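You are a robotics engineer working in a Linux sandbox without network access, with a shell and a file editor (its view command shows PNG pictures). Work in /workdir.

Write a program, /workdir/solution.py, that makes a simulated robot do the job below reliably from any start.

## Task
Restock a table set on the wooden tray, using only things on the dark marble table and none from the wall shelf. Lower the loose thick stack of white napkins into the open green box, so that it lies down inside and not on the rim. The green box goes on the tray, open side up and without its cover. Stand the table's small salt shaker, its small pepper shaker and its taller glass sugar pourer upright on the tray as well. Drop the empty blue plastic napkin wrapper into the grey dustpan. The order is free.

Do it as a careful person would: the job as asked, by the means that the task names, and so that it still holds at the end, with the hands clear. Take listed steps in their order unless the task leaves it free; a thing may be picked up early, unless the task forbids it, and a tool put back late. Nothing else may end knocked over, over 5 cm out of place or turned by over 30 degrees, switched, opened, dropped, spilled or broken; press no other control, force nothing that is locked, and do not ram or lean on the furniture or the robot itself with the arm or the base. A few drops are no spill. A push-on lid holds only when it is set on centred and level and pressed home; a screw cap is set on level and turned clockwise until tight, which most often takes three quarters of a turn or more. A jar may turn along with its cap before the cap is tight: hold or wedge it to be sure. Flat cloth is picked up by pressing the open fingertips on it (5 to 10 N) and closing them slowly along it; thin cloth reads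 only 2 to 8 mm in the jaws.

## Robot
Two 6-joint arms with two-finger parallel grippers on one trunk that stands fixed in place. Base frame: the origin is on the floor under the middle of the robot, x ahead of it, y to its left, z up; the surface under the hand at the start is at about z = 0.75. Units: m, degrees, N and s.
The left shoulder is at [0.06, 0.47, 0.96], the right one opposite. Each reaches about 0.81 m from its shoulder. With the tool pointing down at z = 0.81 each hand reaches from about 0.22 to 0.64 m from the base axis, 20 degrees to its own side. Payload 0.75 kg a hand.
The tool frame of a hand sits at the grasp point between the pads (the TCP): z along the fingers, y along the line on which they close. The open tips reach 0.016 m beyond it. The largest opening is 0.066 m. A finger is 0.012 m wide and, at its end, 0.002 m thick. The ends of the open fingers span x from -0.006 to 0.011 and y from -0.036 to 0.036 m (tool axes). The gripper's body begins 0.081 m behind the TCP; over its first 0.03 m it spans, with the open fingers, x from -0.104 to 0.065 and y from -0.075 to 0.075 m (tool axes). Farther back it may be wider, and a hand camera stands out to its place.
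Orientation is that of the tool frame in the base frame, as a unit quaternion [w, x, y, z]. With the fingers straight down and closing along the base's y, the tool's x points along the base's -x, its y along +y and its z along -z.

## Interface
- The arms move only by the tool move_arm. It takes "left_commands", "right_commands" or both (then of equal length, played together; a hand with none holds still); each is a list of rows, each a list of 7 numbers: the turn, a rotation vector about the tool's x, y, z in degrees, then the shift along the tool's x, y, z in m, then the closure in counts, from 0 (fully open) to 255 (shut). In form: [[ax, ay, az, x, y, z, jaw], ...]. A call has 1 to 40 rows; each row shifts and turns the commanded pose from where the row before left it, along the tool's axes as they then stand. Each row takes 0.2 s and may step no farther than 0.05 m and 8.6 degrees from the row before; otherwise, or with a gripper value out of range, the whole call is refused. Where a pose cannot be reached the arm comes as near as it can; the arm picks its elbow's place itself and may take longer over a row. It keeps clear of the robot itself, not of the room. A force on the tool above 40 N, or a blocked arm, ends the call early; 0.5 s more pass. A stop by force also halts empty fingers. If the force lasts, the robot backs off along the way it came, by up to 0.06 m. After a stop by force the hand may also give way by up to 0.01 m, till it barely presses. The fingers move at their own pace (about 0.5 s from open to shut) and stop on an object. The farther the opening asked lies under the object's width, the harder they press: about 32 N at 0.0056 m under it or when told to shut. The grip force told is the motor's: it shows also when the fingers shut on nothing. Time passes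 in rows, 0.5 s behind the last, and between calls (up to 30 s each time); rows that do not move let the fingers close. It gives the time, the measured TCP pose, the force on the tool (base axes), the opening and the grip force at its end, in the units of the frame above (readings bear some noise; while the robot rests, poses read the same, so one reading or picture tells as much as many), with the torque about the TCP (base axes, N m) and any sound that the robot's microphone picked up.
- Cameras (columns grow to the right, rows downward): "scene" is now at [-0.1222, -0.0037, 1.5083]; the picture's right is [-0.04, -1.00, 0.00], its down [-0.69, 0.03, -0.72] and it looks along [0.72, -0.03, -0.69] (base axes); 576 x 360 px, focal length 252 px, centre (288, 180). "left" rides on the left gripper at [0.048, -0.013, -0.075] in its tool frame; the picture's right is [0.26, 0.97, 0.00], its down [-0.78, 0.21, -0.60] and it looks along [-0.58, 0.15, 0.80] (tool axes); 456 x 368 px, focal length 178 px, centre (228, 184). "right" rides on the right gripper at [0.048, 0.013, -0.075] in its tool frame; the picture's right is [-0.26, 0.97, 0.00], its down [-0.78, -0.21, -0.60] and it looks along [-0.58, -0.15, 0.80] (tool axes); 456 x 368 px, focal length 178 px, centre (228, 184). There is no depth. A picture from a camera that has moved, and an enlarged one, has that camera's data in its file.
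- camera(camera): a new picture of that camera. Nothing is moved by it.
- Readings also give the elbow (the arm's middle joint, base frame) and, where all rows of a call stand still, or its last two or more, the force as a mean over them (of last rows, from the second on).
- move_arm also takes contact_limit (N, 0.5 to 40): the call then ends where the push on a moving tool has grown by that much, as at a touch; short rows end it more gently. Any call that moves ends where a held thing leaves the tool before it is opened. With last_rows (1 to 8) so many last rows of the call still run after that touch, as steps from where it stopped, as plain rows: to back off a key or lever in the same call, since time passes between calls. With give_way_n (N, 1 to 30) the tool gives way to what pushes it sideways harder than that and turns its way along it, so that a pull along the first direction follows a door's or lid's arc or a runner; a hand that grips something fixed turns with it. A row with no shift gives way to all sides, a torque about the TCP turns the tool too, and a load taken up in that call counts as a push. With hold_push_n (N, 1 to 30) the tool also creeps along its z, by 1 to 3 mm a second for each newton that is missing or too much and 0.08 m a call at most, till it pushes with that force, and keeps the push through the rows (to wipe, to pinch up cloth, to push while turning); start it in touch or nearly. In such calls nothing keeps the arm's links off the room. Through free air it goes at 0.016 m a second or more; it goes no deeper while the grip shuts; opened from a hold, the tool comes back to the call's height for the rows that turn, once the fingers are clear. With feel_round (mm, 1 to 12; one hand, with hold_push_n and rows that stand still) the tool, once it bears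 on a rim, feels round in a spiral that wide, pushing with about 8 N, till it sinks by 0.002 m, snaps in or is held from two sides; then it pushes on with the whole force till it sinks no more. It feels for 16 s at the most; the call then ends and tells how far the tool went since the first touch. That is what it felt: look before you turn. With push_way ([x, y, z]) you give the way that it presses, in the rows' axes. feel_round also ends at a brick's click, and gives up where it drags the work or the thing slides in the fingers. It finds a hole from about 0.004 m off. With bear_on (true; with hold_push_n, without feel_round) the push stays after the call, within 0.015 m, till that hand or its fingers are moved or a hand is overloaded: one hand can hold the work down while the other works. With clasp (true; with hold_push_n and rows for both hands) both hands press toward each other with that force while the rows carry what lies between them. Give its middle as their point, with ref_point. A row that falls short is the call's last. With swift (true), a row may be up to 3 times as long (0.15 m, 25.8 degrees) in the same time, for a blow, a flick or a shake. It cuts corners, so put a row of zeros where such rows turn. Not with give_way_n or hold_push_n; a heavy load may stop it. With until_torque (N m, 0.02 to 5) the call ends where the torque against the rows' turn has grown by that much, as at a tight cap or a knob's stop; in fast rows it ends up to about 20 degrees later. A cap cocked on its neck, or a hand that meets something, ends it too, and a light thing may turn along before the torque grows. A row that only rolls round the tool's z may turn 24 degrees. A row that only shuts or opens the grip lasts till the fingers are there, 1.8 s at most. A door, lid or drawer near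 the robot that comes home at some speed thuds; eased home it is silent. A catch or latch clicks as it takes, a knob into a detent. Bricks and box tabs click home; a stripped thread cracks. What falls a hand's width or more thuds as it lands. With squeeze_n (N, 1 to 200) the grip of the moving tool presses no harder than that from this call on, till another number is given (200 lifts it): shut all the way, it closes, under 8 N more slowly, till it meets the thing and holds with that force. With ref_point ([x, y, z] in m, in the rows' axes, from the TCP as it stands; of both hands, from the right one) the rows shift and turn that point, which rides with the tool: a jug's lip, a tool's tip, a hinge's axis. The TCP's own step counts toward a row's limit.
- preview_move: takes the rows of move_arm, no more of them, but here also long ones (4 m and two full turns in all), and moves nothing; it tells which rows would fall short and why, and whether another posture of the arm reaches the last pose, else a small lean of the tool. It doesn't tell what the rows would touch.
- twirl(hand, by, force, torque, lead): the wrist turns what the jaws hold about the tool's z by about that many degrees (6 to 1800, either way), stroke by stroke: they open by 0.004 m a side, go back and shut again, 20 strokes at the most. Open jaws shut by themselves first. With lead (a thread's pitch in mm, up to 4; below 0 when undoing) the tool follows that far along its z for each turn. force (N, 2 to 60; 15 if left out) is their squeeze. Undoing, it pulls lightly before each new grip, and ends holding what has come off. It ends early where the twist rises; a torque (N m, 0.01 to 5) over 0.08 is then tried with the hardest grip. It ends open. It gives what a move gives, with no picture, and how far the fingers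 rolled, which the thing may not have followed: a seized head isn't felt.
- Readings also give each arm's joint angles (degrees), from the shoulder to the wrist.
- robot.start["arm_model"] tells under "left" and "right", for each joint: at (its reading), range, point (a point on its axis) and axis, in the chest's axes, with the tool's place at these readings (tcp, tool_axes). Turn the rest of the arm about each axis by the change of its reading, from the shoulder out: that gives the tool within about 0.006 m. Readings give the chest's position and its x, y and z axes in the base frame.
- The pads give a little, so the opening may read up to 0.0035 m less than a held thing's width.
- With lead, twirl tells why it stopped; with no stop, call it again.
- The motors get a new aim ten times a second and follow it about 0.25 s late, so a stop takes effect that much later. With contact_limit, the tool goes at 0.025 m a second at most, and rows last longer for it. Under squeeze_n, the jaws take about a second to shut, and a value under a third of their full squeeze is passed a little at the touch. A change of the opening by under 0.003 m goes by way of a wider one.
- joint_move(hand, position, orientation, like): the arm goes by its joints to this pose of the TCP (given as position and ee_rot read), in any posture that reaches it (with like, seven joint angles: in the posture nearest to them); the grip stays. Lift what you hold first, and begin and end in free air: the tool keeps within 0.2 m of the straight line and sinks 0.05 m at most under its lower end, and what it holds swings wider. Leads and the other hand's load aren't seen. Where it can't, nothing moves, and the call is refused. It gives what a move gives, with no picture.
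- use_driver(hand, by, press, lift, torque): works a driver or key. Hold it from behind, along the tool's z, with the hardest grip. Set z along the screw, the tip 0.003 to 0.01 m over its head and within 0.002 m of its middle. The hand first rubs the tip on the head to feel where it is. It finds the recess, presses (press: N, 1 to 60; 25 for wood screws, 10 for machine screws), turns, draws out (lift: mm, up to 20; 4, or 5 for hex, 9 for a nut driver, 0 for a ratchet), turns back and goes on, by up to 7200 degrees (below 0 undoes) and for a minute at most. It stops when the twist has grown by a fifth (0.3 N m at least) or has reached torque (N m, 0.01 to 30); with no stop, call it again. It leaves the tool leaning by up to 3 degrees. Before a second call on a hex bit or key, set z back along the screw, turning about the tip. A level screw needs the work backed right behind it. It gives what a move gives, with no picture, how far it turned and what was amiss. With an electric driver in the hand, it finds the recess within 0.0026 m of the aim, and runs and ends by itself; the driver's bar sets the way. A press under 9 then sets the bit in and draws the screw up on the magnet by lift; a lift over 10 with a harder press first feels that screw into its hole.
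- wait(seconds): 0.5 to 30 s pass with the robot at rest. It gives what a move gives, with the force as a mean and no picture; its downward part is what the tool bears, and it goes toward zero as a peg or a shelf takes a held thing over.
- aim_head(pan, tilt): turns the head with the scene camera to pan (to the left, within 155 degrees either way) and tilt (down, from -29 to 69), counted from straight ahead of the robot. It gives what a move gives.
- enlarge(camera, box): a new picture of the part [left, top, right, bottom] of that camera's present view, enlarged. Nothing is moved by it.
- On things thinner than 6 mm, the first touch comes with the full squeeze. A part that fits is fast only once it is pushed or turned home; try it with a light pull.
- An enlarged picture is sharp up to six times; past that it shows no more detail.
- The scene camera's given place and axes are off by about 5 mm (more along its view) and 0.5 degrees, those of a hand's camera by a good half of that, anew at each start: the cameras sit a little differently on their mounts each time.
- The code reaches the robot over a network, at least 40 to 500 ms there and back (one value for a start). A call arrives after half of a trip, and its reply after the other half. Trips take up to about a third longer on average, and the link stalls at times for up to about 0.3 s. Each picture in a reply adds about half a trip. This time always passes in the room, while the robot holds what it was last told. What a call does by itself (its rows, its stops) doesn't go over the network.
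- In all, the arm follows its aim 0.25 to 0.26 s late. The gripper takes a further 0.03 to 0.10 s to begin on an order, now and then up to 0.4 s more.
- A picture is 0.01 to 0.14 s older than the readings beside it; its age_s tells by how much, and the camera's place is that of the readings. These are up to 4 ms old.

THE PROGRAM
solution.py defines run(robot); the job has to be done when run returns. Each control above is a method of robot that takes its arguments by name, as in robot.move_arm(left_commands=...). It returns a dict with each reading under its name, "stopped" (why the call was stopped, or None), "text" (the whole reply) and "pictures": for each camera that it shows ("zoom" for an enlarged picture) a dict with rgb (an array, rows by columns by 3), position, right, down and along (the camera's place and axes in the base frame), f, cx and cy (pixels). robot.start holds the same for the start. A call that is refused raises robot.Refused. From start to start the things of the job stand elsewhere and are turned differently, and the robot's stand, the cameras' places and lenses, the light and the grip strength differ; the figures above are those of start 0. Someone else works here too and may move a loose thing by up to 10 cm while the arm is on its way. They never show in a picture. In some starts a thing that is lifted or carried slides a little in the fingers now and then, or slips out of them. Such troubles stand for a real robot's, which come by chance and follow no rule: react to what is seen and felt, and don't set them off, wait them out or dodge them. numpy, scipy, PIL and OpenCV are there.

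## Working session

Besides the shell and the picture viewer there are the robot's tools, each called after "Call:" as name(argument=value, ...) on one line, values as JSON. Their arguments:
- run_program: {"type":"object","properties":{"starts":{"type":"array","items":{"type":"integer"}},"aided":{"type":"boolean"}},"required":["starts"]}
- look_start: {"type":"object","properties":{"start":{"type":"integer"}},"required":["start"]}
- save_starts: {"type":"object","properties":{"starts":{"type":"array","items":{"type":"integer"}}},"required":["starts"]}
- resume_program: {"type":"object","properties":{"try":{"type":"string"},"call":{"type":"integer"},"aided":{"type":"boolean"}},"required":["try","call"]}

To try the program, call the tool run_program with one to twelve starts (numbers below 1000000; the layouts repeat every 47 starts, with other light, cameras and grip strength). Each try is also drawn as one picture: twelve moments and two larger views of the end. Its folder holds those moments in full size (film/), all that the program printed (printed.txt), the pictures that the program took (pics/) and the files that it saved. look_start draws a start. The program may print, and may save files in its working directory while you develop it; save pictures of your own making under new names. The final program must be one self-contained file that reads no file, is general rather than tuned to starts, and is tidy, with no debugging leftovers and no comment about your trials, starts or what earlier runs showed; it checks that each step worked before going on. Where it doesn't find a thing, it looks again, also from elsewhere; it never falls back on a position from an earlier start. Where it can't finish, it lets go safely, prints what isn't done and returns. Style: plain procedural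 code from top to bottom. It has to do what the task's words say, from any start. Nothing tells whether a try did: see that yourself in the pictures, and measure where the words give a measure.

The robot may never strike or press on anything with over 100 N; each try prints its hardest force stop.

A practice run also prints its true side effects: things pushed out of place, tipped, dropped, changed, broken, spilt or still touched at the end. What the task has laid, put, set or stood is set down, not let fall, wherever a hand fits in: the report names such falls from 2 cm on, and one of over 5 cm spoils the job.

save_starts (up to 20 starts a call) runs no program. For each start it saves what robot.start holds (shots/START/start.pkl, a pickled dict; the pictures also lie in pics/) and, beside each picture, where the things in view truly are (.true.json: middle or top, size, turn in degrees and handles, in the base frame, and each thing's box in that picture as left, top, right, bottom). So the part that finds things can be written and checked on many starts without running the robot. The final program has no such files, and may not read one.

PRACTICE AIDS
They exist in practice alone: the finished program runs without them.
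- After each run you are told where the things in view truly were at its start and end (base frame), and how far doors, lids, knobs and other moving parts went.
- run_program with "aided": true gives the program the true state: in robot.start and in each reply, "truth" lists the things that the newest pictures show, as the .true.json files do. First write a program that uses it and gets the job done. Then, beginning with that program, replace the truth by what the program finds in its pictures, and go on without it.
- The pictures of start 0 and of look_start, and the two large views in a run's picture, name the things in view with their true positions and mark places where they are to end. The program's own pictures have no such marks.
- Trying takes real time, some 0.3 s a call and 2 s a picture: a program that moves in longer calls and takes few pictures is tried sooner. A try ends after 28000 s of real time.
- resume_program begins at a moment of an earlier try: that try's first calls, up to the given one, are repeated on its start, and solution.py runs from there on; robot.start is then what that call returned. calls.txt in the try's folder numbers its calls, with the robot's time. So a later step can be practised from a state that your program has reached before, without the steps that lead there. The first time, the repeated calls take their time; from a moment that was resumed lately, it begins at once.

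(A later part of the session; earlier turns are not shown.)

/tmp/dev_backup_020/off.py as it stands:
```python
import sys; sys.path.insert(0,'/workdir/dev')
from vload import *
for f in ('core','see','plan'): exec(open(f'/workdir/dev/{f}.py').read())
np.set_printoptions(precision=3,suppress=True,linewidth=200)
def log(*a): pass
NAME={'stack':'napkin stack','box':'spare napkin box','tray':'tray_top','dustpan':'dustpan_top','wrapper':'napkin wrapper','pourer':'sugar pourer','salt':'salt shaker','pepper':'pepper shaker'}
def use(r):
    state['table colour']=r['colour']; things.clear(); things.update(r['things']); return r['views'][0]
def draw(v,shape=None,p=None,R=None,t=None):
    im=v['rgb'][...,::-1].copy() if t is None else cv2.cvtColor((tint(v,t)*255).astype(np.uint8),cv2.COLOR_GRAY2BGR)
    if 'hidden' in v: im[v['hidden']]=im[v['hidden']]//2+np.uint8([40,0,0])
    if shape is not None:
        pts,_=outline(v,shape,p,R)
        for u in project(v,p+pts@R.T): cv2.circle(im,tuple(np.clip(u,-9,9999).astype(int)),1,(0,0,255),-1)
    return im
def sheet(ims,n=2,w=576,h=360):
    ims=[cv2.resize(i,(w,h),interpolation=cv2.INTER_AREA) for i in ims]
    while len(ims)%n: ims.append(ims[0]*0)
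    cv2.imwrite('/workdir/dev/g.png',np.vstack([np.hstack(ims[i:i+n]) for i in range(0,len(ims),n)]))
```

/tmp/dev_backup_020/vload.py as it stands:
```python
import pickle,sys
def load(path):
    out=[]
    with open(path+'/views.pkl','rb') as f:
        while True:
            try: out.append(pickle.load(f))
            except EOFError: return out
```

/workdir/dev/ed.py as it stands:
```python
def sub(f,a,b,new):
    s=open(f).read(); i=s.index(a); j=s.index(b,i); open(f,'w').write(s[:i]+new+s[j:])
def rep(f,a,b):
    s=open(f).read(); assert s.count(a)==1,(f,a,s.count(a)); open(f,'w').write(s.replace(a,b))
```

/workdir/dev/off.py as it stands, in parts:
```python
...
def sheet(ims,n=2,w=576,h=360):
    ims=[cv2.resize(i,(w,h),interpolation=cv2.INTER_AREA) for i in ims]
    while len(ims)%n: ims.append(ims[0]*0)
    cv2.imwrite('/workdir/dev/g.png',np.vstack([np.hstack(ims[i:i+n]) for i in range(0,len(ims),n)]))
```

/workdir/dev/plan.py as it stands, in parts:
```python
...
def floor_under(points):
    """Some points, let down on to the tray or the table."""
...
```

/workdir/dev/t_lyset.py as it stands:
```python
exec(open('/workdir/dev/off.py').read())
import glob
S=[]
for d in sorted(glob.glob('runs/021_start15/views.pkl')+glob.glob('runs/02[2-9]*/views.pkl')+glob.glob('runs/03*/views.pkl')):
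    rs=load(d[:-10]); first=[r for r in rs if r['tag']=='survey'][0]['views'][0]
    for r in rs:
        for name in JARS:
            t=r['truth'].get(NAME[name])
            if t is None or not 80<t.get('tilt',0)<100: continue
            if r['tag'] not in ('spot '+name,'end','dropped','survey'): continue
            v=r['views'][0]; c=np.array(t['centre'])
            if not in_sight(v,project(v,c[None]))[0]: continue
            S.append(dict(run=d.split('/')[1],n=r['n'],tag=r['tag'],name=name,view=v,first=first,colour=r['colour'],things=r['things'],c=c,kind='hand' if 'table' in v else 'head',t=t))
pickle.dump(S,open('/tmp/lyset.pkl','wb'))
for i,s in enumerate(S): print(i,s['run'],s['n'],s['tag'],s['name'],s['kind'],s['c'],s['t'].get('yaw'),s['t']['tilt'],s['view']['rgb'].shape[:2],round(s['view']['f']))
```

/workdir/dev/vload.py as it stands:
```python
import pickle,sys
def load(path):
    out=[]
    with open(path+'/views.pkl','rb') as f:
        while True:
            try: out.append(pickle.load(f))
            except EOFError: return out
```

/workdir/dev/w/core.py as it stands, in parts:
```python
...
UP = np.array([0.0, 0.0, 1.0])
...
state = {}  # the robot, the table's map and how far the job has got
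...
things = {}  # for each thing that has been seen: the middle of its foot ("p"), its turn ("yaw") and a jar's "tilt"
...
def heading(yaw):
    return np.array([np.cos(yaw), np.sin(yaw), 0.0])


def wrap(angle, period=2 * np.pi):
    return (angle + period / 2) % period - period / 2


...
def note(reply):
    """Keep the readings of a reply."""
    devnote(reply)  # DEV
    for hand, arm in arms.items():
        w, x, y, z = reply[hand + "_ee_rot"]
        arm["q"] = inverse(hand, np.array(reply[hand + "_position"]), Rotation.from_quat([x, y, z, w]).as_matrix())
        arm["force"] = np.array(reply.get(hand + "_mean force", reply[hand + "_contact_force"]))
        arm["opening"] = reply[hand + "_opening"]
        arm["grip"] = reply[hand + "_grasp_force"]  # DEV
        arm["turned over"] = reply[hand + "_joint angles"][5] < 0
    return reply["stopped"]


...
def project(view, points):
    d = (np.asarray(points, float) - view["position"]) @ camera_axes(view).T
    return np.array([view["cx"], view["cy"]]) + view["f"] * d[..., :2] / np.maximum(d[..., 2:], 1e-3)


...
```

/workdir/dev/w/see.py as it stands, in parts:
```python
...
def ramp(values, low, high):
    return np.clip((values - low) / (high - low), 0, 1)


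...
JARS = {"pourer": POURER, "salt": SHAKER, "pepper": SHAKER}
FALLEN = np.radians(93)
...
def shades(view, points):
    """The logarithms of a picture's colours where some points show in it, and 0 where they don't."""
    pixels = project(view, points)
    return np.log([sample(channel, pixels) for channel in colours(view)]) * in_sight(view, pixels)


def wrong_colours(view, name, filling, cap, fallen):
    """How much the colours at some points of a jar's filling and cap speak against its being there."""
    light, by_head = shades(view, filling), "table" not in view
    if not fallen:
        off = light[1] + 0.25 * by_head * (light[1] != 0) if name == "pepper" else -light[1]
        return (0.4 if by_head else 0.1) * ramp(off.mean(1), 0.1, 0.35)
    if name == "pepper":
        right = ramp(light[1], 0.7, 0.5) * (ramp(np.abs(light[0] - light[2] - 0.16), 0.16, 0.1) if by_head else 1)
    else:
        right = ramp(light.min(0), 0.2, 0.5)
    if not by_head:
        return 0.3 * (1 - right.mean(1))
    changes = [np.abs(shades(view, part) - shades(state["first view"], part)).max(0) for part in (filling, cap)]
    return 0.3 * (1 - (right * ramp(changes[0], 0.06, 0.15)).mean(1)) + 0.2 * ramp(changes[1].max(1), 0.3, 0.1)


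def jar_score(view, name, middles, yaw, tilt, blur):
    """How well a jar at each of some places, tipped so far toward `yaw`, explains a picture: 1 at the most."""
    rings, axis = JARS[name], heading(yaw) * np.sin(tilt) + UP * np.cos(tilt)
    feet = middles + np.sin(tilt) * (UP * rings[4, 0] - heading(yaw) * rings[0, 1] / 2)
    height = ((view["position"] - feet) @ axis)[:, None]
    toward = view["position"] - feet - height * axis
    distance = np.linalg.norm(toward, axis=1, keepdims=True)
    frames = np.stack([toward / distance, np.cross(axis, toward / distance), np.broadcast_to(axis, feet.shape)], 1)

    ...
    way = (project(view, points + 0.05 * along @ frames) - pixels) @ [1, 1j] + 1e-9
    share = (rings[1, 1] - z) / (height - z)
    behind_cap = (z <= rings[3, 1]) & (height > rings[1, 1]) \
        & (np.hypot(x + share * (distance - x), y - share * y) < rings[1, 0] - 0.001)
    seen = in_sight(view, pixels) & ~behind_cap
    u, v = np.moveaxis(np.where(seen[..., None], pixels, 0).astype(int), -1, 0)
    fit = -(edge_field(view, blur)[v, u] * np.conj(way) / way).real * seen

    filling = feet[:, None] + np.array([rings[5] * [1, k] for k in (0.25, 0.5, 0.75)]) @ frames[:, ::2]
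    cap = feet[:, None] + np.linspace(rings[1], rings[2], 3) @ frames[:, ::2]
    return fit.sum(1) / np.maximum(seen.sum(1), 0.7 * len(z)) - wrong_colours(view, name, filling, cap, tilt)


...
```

View /workdir/dev/g.png

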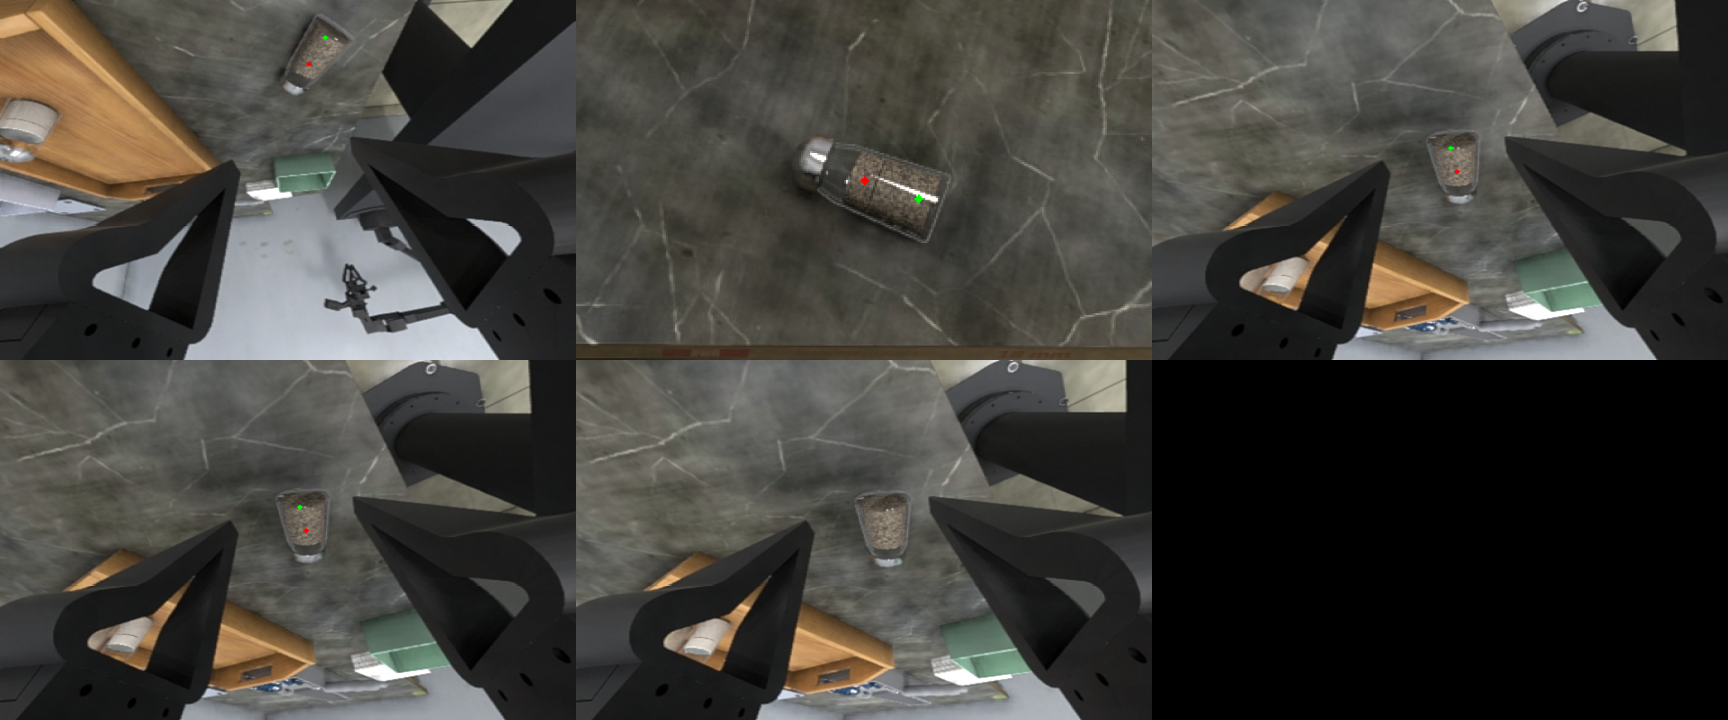

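```bash
cd /workdir; cat dev/t_ly.py; sed -i "s#glob.glob('runs/03\*/views.pkl')#glob.glob('runs/0[345]*/views.pkl')#" dev/t_lyset.py; python3 dev/t_lyset.py | awk '{print $2,$5,$6}' | sort | uniq -c | awk '{printf "%s:%s:%s:%s  ",$2,$3,$4,$1}'; echo; grep -n "^def wrong_colours" -A62 dev/see.py | grep -n DEV; grep -n "^def find_jar" -A40 dev/see.py | grep DEV
```

```text
exec(open('/workdir/dev/off.py').read())
import time
from multiprocessing import Pool
S=pickle.load(open('/tmp/lyset.pkl','rb'))
if len(sys.argv)>1: exec(open(sys.argv[1]).read())
seen=set(); idx=[]
for i,s in enumerate(S):
    key=(s['name'],tuple(s['c'].round(2)),s['kind'],s['view']['rgb'].shape,round(s['view']['f']/200))
    if key in seen or s['tag'] in('dropped','end') or i in (1,53,54,55,58) or s['kind']=='hand': continue
    seen.add(key); idx.append(i)
def one(i):
    s=S[i]; v=dict(s['view']); state['table colour']=s['colour']; state['first view']=dict(s['first']); name=s['name']; foot=s['c']*[1,1,0]
    things.clear(); things.update(s['things']); things.pop(name,None)
    for k in JARS:
        if k in things and things[k].get('tilt') and k!=name: things.pop(k)
    out=[]
    def log_(*a): out.append(a[-1])
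    globals()['log']=log_
    t0=time.time(); f=find_jar(v,name,FALLEN); t1=time.time()-t0
    ok=f is not None and np.linalg.norm((f['p']-foot)[:2])<.025
    # best false: block the true place
    things['pepper' if name!='pepper' else 'salt']=dict(p=floor_under(foot),yaw=0); keep=dict(SOLIDS)
    for k in('pepper','salt'): SOLIDS[k]=[(0,0,0,0,.06 if name=='pourer' else .04,.1)]
    g=find_jar(v,name,FALLEN); SOLIDS.update(keep)
    return f"{i} {name} {s['kind']} {'OK ' if ok else 'BAD'} {f and ((f['p']-foot)[:2]*1000).round()} yaw {f and round(np.degrees(f['yaw']))} (t {s['t']['yaw']}) scores {out} false at {g and g['p'][:2].round(2)} {t1:.0f}s"
with Pool(2) as P:
    for l in P.imap(one,idx): print(l)
021_start15:pourer:head:1  021_start15:pourer:pourer:5  022_start16:salt:head:1  022_start17:pourer:head:1  022_start17:pourer:pourer:6  022_start17:salt:head:1  022_start17:salt:salt:3  022_start18:pourer:head:1  022_start18:pourer:pourer:3  022_start20:pepper:head:2  022_start20:pepper:pepper:17  022_start20:salt:head:2  022_start20:salt:salt:10  023_start18:pourer:head:1  024_start20:salt:head:1  025_start18:pourer:head:1  025_start18:pourer:pourer:2  026_start20:salt:head:1  026_start20:salt:salt:4  027_start16:pepper:head:1  027_start16:pepper:pepper:4  027_start16:salt:head:1  027_start16:salt:salt:3  027_start17:pepper:head:2  027_start17:pepper:pepper:8  027_start17:salt:head:1  027_start17:salt:salt:3  027_start18:pepper:head:1  027_start18:pepper:pepper:2  027_start18:pourer:pourer:3  027_start18:salt:head:1  027_start18:salt:salt:14  027_start20:pourer:pourer:3  033_start16:salt:head:2  033_start16:salt:salt:11  033_start17:salt:head:1  033_start17:salt:salt:15  033_start18:pourer:head:1  033_start18:pourer:pourer:3  033_start18:salt:head:1  033_start18:salt:salt:13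  033_start20:pepper:head:1  033_start20:pepper:pepper:11  033_start9:salt:head:1  033_start9:salt:salt:7  034_start484:pepper:pepper:14  035_start486:salt:salt:46  035_start492:pepper:pepper:2  047_start27:pepper:head:1  047_start27:pepper:pepper:15  
289-    log("   jar score", name, round(tilt), round(best["score"], 2))  # DEV
```

```bash
cd /workdir; cat > dev/t_flip.py <<'E'
# every fallen-jar picture: best fit near the true place, and the best one turned end for end
exec(open('/workdir/dev/off.py').read())
from multiprocessing import Pool
S=pickle.load(open('/tmp/lyset.pkl','rb'))
for a in sys.argv[1:]:
    if a.endswith('.py'): exec(open(a).read())
seen=set(); idx=[]
for i,s in enumerate(S):
    key=(s['run'],s['name'],tuple(s['c'].round(2)),s['kind'],s['view']['rgb'].shape,round(s['view']['f']/400))
    if key in seen or s['tag'] in('dropped',) or s['run']=='035_start486': continue
    seen.add(key); idx.append(i)
def one(i):
    s=S[i]; v=dict(s['view']); state['table colour']=s['colour']; state['first view']=dict(s['first']); name=s['name']; foot=s['c']*[1,1,0]
    things.clear(); things.update(s['things']); things.pop(name,None)
    g=np.mgrid[-.045:.045:.002,-.045:.045:.002].reshape(2,-1).T; P=floor_under(foot+np.c_[g,0*g[:,0]])
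    yaws=np.radians(np.arange(0,360,6)); sc=np.array([jar_score(v,name,P,y,FALLEN,1.5) for y in yaws])
    near=np.linalg.norm(g,axis=1)<.013
    a,k=np.unravel_index((sc*near).argmax(),sc.shape)
    other=np.abs(wrap(yaws-yaws[a]))>.6
    b,m=np.unravel_index((sc*other[:,None]).argmax(),sc.shape)
    im=v['rgb'][...,::-1].copy()
    for (aa,kk,col) in((b,m,(0,0,255)),(a,k,(0,255,0))):
        u=project(v,P[kk]+UP*.02+np.outer([0,.035],heading(yaws[aa]))).astype(int); cv2.arrowedLine(im,tuple(u[0]),tuple(u[1]),col,1)
    u=project(v,s['c']).astype(int); r=int(.085*v['f']/np.linalg.norm(s['c']-v['position']))
    im=cv2.copyMakeBorder(im,r,r,r,r,0)[max(u[1],0):u[1]+2*r,max(u[0],0):u[0]+2*r].copy(); im=cv2.resize(im,(200,200)); cv2.putText(im,f'{i} {sc[a,k]:.2f} {sc[b,m]:.2f}',(2,14),0,.5,(0,255,255))
    return (i,s['run'],name,s['kind'],sc[a,k],sc[b,m],round(np.degrees(wrap(yaws[b]-yaws[a])))),im
with Pool(2) as P_: R=P_.map(one,idx)
for kind in('head','hand'):
    for n in JARS:
        r=[x[0] for x in R if x[0][3]==kind and x[0][2]==n]
        print(kind,n,' '.join(f'{x[0]}:{x[4]:.2f}/{x[5]:.2f}'+'!'*int(x[4]<x[5]+.04) for x in r))
sheet([x[1] for x in R if x[0][3]=='head' and x[0][2]=='pepper']+[x[1] for x in R if x[0][3]=='head' and x[0][2]!='pepper'],9,200,200)
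E
time python3 dev/t_flip.py
```

```text
head pourer 0:0.53/0.40 5:0.42/0.51! 8:0.47/0.21 11:0.44/0.23 19:0.54/0.34 53:0.03/-0.51 55:-0.55/-0.55! 56:0.09/-0.52 86:0.61/0.42 107:0.53/0.38 140:0.47/0.36
head salt 6:0.26/0.40! 15:0.62/0.43 23:0.55/0.35 51:0.53/0.32 54:0.02/-0.45 58:0.03/-0.46 59:0.20/-0.47 64:0.46/0.39 73:0.52/0.31 89:0.59/0.48 105:0.54/0.47 112:0.61/0.34 124:0.57/0.39 128:0.54/0.40 132:0.52/0.41 136:0.55/0.39 144:0.42/0.42! 150:0.53/0.34 154:0.60/0.37 170:0.60/0.42
head pepper 31:0.57/0.45 40:0.58/0.42 52:0.58/0.37 68:0.30/0.29! 78:0.48/0.39 82:0.50/0.40 85:0.44/0.38 95:0.36/0.26 106:0.29/0.19 158:0.54/0.40 178:0.53/0.38 237:0.62/0.31 240:0.29/0.34! 254:0.23/0.30!
hand pourer 1:0.41/0.41! 10:0.70/0.55 13:0.74/0.62 21:0.41/0.33 88:0.75/0.65 109:0.54/0.38 142:0.58/0.40
hand salt 17:0.65/0.57 66:0.60/0.59! 75:0.59/0.48 111:0.71/0.50 121:0.53/0.41 126:0.52/0.57! 127:0.56/0.52! 131:0.59/0.58! 135:0.61/0.61! 146:0.60/0.55 147:0.61/0.67! 149:0.61/0.65! 153:0.60/0.60! 172:0.45/0.40 173:0.61/0.38 175:0.61/0.38
hand pepper 33:0.43/0.35 36:0.61/0.51 70:0.33/0.29 77:0.40/0.36! 81:0.48/0.42 160:0.54/0.40 177:0.37/0.39! 239:0.49/0.41
real	1m36.639s
user	2m59.915s
sys	0m2.450s
```

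View /workdir/dev/g.png

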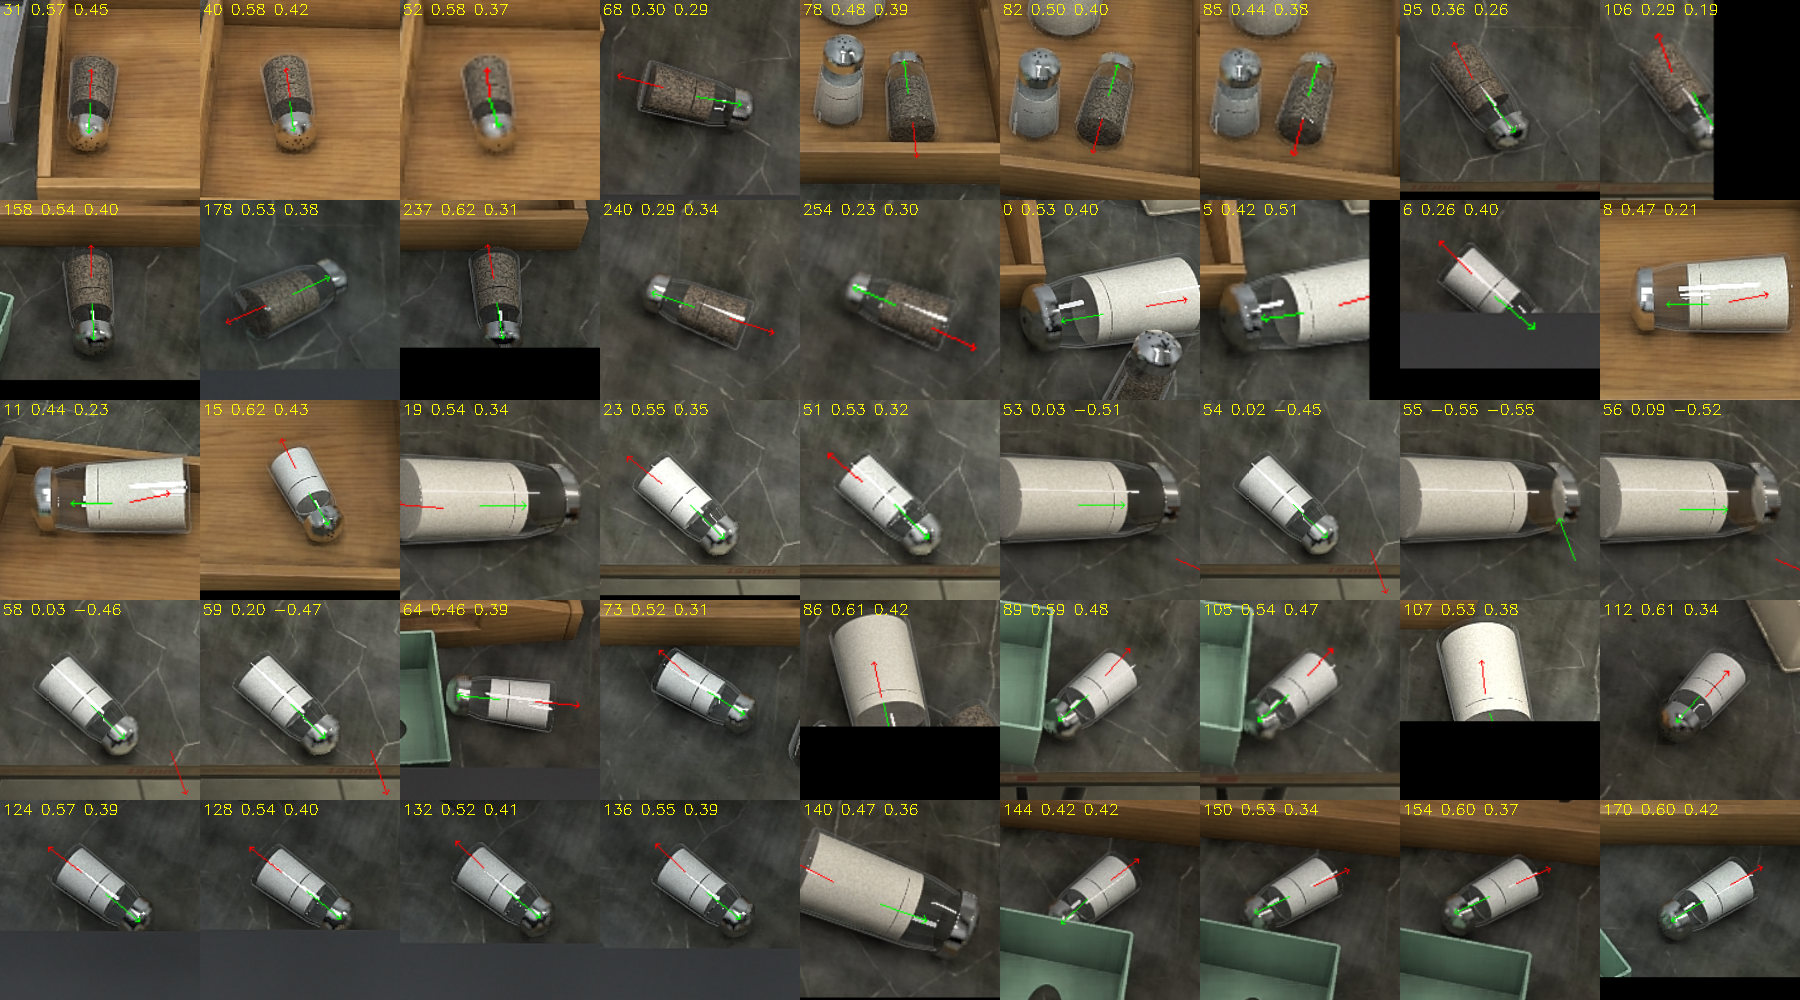

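```bash
cd /workdir; python3 - <<'E'
import sys; sys.path.insert(0,'dev')
from ed import *
sub('dev/see.py','def wrong_colours','def jar_score','''def wrong_colours(view, name, filling, cap, fallen):
    """How much the colours at some rows of points on a jar's filling and cap speak against its being there."""
    light, by_head = shades(view, filling), "table" not in view
    if not fallen:
        green = light[1, ..., 1]
        off = green + 0.25 * by_head * (green != 0) if name == "pepper" else -green
        return (0.4 if by_head else 0.1) * ramp(off.mean(1), 0.1, 0.35)
    if name == "pepper":
        right = ramp(light[1], 0.7, 0.5) * (ramp(np.abs(light[0] - light[2] - 0.16), 0.16, 0.1) if by_head else 1)
    else:
        right = ramp(light.min(0), 0.2, 0.5)
    no_cap = 0
    if by_head:
        changes = [np.abs(shades(view, part) - shades(state["first view"], part)).max(0) for part in (filling, cap)]
        right *= ramp(changes[0], 0.06, 0.15)
        no_cap = ramp(ramp(changes[1], 0.12, 0.3).mean((1, 2)), 0.6, 0.1)
    # A highlight may cover one point of each row.
    return 0.3 * (1 - np.sort(right)[..., 1:].mean((1, 2))) + 0.25 * no_cap


''')
sub('dev/see.py','    filling = feet[:, None] + np.array([rings[5]','    return fit.sum(1)','''    filling, cap = (feet[:, None, None] + np.array([[r * heading(a) + UP * h for a in (-0.7, 0, 0.7)] for r, h in rows])
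                    @ frames[:, None] for rows in (rings[5] * [[1, 0.25], [1, 0.5], [1, 0.75]], rings[:3]))
''')
E
time python3 dev/t_flip.py
```

```text
head pourer 0:0.53/0.40 5:0.45/0.51! 8:0.47/0.18 11:0.44/0.22 19:0.42/0.34 53:-0.60/-0.60! 55:-0.60/-0.60! 56:-0.64/-0.64! 86:0.61/0.37 107:0.52/0.33 140:0.43/0.34
head salt 6:0.21/0.40! 15:0.62/0.30 23:0.55/0.35 51:0.53/0.32 54:-0.65/-0.65! 58:-0.66/-0.66! 59:0.03/-0.52 64:0.46/0.39 73:0.52/0.24 89:0.59/0.48 105:0.54/0.47 112:0.61/0.30 124:0.57/0.37 128:0.52/0.39 132:0.52/0.41 136:0.54/0.39 144:0.41/0.49! 150:0.53/0.29 154:0.60/0.29 170:0.60/0.47
head pepper 31:0.57/0.45 40:0.58/0.42 52:0.58/0.36 68:0.29/0.22 78:0.47/0.32 82:0.47/0.40 85:0.44/0.41! 95:0.36/0.22 106:0.25/0.18 158:0.54/0.40 178:0.53/0.38 237:0.62/0.30 240:0.29/0.34! 254:0.24/0.32!
hand pourer 1:0.41/0.41! 10:0.70/0.55 13:0.74/0.62 21:0.46/0.34 88:0.75/0.65 109:0.54/0.38 142:0.58/0.40
hand salt 17:0.65/0.57 66:0.60/0.59! 75:0.59/0.48 111:0.71/0.50 121:0.53/0.41 126:0.52/0.57! 127:0.56/0.52! 131:0.59/0.58! 135:0.61/0.61! 146:0.60/0.55 147:0.61/0.67! 149:0.61/0.65! 153:0.60/0.60! 172:0.45/0.40 173:0.61/0.38 175:0.61/0.38
hand pepper 33:0.43/0.35 36:0.61/0.51 70:0.33/0.29 77:0.40/0.36! 81:0.48/0.43 160:0.54/0.40 177:0.38/0.39! 239:0.49/0.42
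real	1m57.374s
user	3m38.796s
sys	0m2.427s
```

```bash
cd /workdir; cat > /tmp/c.py <<'E'
exec(open('/workdir/dev/off.py').read())
S=pickle.load(open('/tmp/lyset.pkl','rb'))
wc=wrong_colours; ims=[]
np.set_printoptions(precision=2)
for i in (240,68,95,85,144):
    s=S[i]; v=dict(s['view']); state['table colour']=s['colour']; state['first view']=dict(s['first']); name=s['name']; foot=s['c']*[1,1,0]
    things.clear(); things.update(s['things']); things.pop(name,None)
    g=np.mgrid[-.045:.045:.002,-.045:.045:.002].reshape(2,-1).T; P=floor_under(foot+np.c_[g,0*g[:,0]])
    yaws=np.radians(np.arange(0,360,6)); wrong_colours=wc; sc=np.array([jar_score(v,name,P,y,FALLEN,1.5) for y in yaws])
    a,k=np.unravel_index((sc*(np.linalg.norm(g,axis=1)<.013)).argmax(),sc.shape)
    b,m=np.unravel_index((sc*(np.abs(wrap(yaws-yaws[a]))>.6)[:,None]).argmax(),sc.shape)
    for tag,aa,kk in(('true',a,k),('flip',b,m)):
        im=v['rgb'][...,::-1].copy(); Z=3; u0=project(v,s['c']).astype(int)-[70,50]; im=cv2.resize(cv2.copyMakeBorder(im,200,200,200,200,0)[u0[1]+200:u0[1]+300,u0[0]+200:u0[0]+340],None,fx=Z,fy=Z)
        def wrong_colours(view,name,filling,cap,fallen):
            w=wc(view,name,filling,cap,fallen); L=shades(view,filling)
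            ch=[np.abs(shades(view,part)-shades(state['first view'],part)).max(0) for part in(filling,cap)]
            print(i,tag,'score %.2f penalty %.2f'%(sc[aa,kk],w[0]),'g',L[1].ravel(),'r-b',(L[0]-L[2]).ravel(),'\n    chg',ch[0].ravel(),'cap',ch[1].ravel())
            for part,col in((filling,(0,255,0)),(cap,(0,0,255))):
                for u in project(v,part.reshape(-1,3)): cv2.circle(im,tuple(((u-u0)*Z).astype(int)),2,col,-1)
            return w
        jar_score(v,name,P[kk:kk+1],yaws[aa],FALLEN,1.5); ims.append(im)
sheet(ims,4,420,300)
E
python3 /tmp/c.py
```

```text
240 true score 0.29 penalty 0.00 g [-0.09  0.37  0.31 -0.24  0.24  0.16 -0.43  0.09  0.19] r-b [0.13 0.1  0.09 0.12 0.07 0.09 0.11 0.06 0.1 ] 
    chg [0.14 0.56 0.5  0.12 0.39 0.42 0.31 0.22 0.39] cap [0.4  0.22 0.18 0.49 0.54 0.35 0.15 0.21 0.11]
240 flip score 0.34 penalty 0.00 g [ 0.26  0.26  0.03  0.24  0.27 -0.13  0.32  0.27 -0.19] r-b [0.11 0.08 0.11 0.13 0.07 0.11 0.13 0.08 0.12] 
    chg [0.43 0.4  0.27 0.56 0.36 0.08 0.59 0.52 0.08] cap [0.47 0.41 0.58 0.44 0.46 0.62 0.23 0.16 0.15]
68 true score 0.29 penalty 0.00 g [ 0.3   0.41 -0.09  0.18  0.42 -0.03  0.17  0.38 -0.04] r-b [0.14 0.09 0.18 0.13 0.13 0.17 0.14 0.13 0.16] 
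    chg [0.53 0.71 0.24 0.47 0.6  0.29 0.27 0.46 0.1 ] cap [0.1  0.46 0.39 0.53 0.64 0.51 0.15 0.22 0.42]
68 flip score 0.22 penalty 0.18 g [-0.4   0.54  0.62 -0.32  0.27 -0.12 -0.04  0.34  0.33] r-b [ 0.02 -0.09 -0.13 -0.07 -0.08 -0.02  0.18  0.13  0.13] 
    chg [1.01 0.67 0.83 0.05 0.61 0.14 0.14 0.49 0.45] cap [0.43 0.35 0.39 0.09 0.26 0.25 0.5  0.44 0.54]
95 true score 0.36 penalty 0.00 g [ 0.18  0.2  -0.01  0.21  0.35 -0.12  0.13  0.2  -0.25] r-b [0.12 0.1  0.13 0.15 0.09 0.13 0.17 0.07 0.12] 
    chg [0.51 0.32 0.49 0.39 0.26 0.67 0.54 0.39 0.78] cap [0.22 0.26 0.47 0.77 0.34 0.33 0.38 0.47 0.19]
95 flip score 0.22 penalty 0.00 g [-0.17  0.2  -0.54 -0.03  0.56  0.35  0.06  0.27  0.21] r-b [0.12 0.07 0.06 0.12 0.01 0.14 0.1  0.13 0.11] 
    chg [0.62 0.3  1.03 0.6  0.05 0.28 0.49 0.39 0.35] cap [0.04 0.05 0.48 0.07 0.21 0.57 0.4  0.44 0.46]
85 true score 0.44 penalty 0.00 g [-0.04  0.15  0.11  0.01  0.22  0.1   0.04  0.11  0.14] r-b [0.12 0.13 0.16 0.14 0.14 0.17 0.11 0.14 0.16] 
    chg [0.66 0.48 0.53 0.56 0.37 0.45 0.62 0.57 0.44] cap [0.4  0.39 0.24 0.31 0.4  0.17 0.36 0.41 0.35]
85 flip score 0.41 penalty 0.05 g [ 0.25  0.32  0.24  0.05  0.05  0.15  0.17  0.2  -0.03] r-b [0.17 0.17 0.4  0.44 0.44 0.26 0.14 0.13 0.11] 
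    chg [0.33 0.27 0.23 0.46 0.42 0.34 0.5  0.42 0.66] cap [0.54 0.41 0.55 0.43 0.48 0.58 0.49 0.39 0.61]
144 true score 0.41 penalty 0.01 g [0.85 1.   0.85 0.87 1.01 0.91 0.71 0.88 0.82] r-b [-0.06 -0.08 -0.08 -0.07 -0.08 -0.09 -0.06 -0.07 -0.09] 
    chg [1.16 1.38 1.19 0.94 1.17 1.27 0.81 1.07 1.2 ] cap [0.04 0.04 0.35 0.08 0.73 0.54 0.83 0.35 0.17]
144 flip score 0.49 penalty 0.00 g [0.96 1.08 0.76 0.93 1.05 0.75 0.94 1.05 0.75] r-b [-0.09 -0.08 -0.06 -0.08 -0.07 -0.06 -0.08 -0.08 -0.06] 
    chg [1.3  1.27 0.92 1.22 1.22 0.91 0.91 1.23 0.85] cap [0.27 0.23 0.21 0.24 0.23 0.22 0.23 0.22 0.24]
```

View /workdir/dev/g.png

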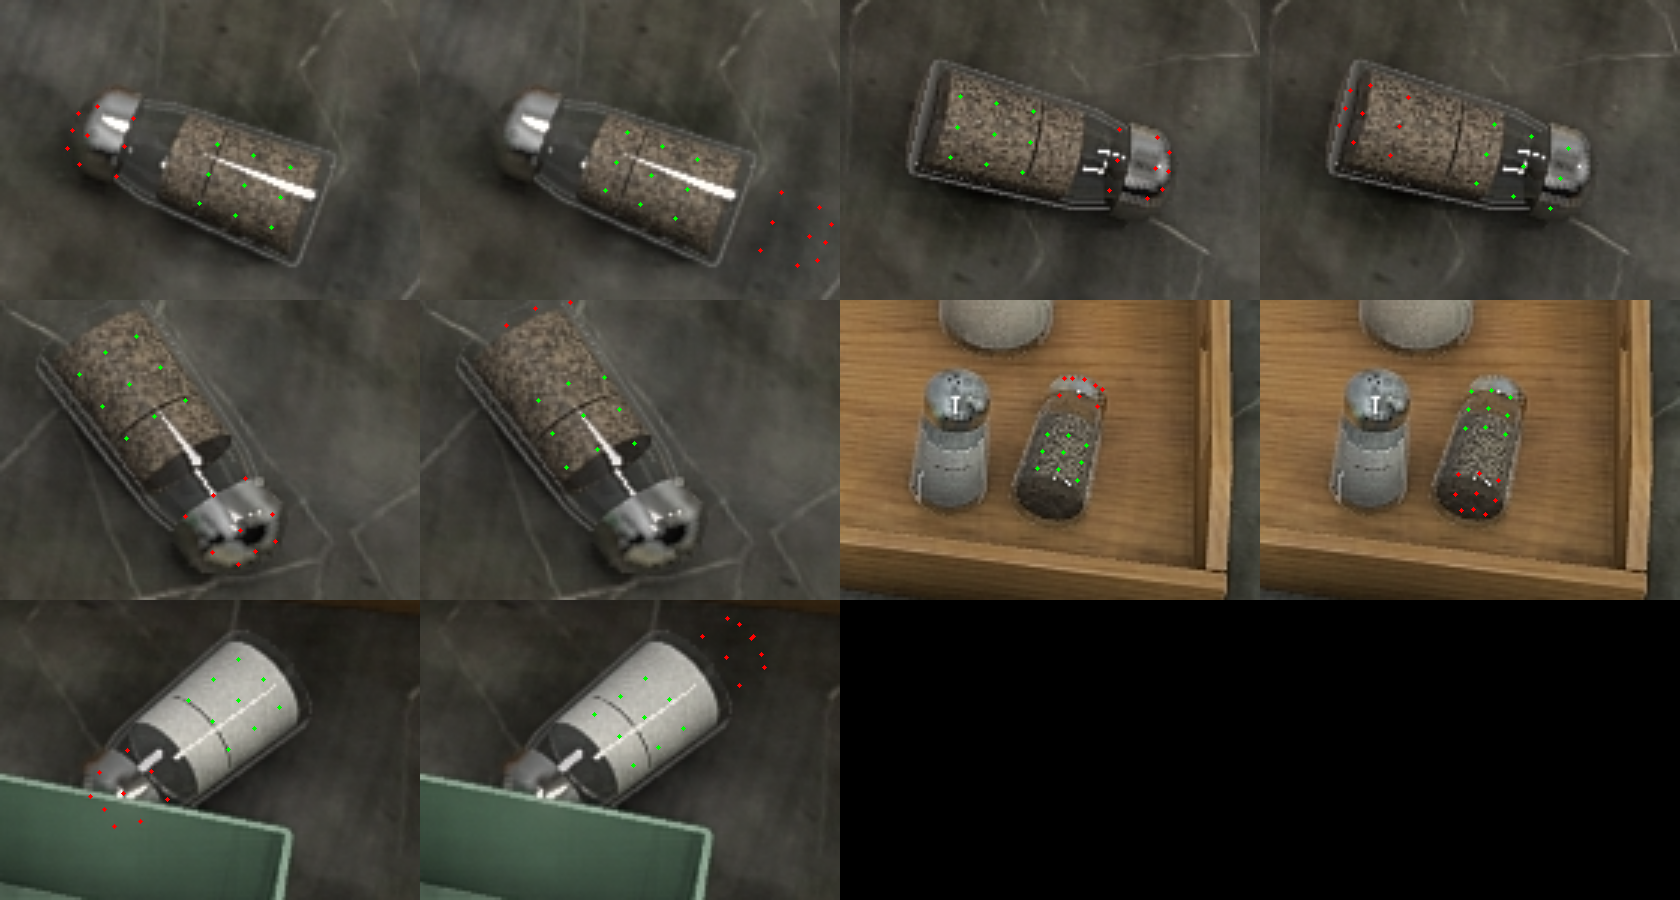

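```bash
cd /workdir; ls; ls dev dev/v1; wc -l dev/*.py solution.py; ls runs | tail -20
```

```text
__pycache__
dev
pics
runs
shots
solution.py
start0
dev:
act.py
act_old.py
bak
core.py
devlib.py
ed.py
ends.py
exp1.py
exp10.py
exp11.py
exp12.py
exp13.py
exp2.py
exp3.py
exp4.py
exp5.py
exp6.py
exp7.py
exp8.py
exp9.py
exp_drop.py
final.py
g.png
g2.png
grid.py
jar_new.py
kin.py
lib.py
lines.pkl
m1.png
mk.sh
mk_surveys.py
mont.py
o.png
off.py
plan.py
reg.py
see.py
see_020.py
show.sh
solution_v1_17of17.py
sum.py
t1.py
t2.py
t_air.py
t_col.py
t_deck.py
t_elbow.py
t_fit.py
t_flip.py
t_jar2.py
t_jar3.py
t_jar4.py
t_jarset.py
t_lag.py
t_lag2.py
t_ly.py
t_lyset.py
t_mask.py
t_misc.py
t_mount.py
t_plan.py
t_prof.py
t_reg.py
t_see.py
t_survey.py
t_top.py
t_tray.py
tab.py
tab2.py
v1
vload.py
w

dev/v1:
act.py
core.py
plan.py
see.py
   542 dev/act.py
   286 dev/act_old.py
   523 dev/core.py
    59 dev/devlib.py
     4 dev/ed.py
     7 dev/ends.py
    23 dev/exp1.py
    18 dev/exp10.py
    52 dev/exp11.py
    38 dev/exp12.py
    30 dev/exp13.py
    22 dev/exp2.py
    22 dev/exp3.py
    26 dev/exp4.py
    28 dev/exp5.py
    51 dev/exp6.py
     6 dev/exp7.py
     7 dev/exp8.py
    35 dev/exp9.py
    14 dev/exp_drop.py
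    11 dev/final.py
    10 dev/grid.py
    57 dev/jar_new.py
    21 dev/kin.py
    69 dev/lib.py
    12 dev/mk_surveys.py
    11 dev/mont.py
    19 dev/off.py
   295 dev/plan.py
    75 dev/reg.py
   305 dev/see.py
   238 dev/see_020.py
  1601 dev/solution_v1_17of17.py
    13 dev/sum.py
     8 dev/t1.py
     6 dev/t2.py
    34 dev/t_air.py
    14 dev/t_col.py
     9 dev/t_deck.py
    26 dev/t_elbow.py
    44 dev/t_fit.py
    32 dev/t_flip.py
    50 dev/t_jar2.py
    29 dev/t_jar3.py
    20 dev/t_jar4.py
    14 dev/t_jarset.py
    17 dev/t_lag.py
    29 dev/t_lag2.py
    27 dev/t_ly.py
    15 dev/t_lyset.py
    14 dev/t_mask.py
     9 dev/t_misc.py
    45 dev/t_mount.py
    31 dev/t_plan.py
    16 dev/t_prof.py
    20 dev/t_reg.py
    19 dev/t_see.py
    22 dev/t_survey.py
    14 dev/t_top.py
    14 dev/t_tray.py
    13 dev/tab.py
    10 dev/tab2.py
     7 dev/vload.py
  1720 solution.py
  6858 total
041_start44
041_start45
041_start46
042_start42
043_start42
044_start42
045_start42
046_start42
047_start1
047_start11
047_start15
047_start19
047_start27
047_start30
047_start4
047_start42
047_start491
047_start496
047_start497
047_start9
```

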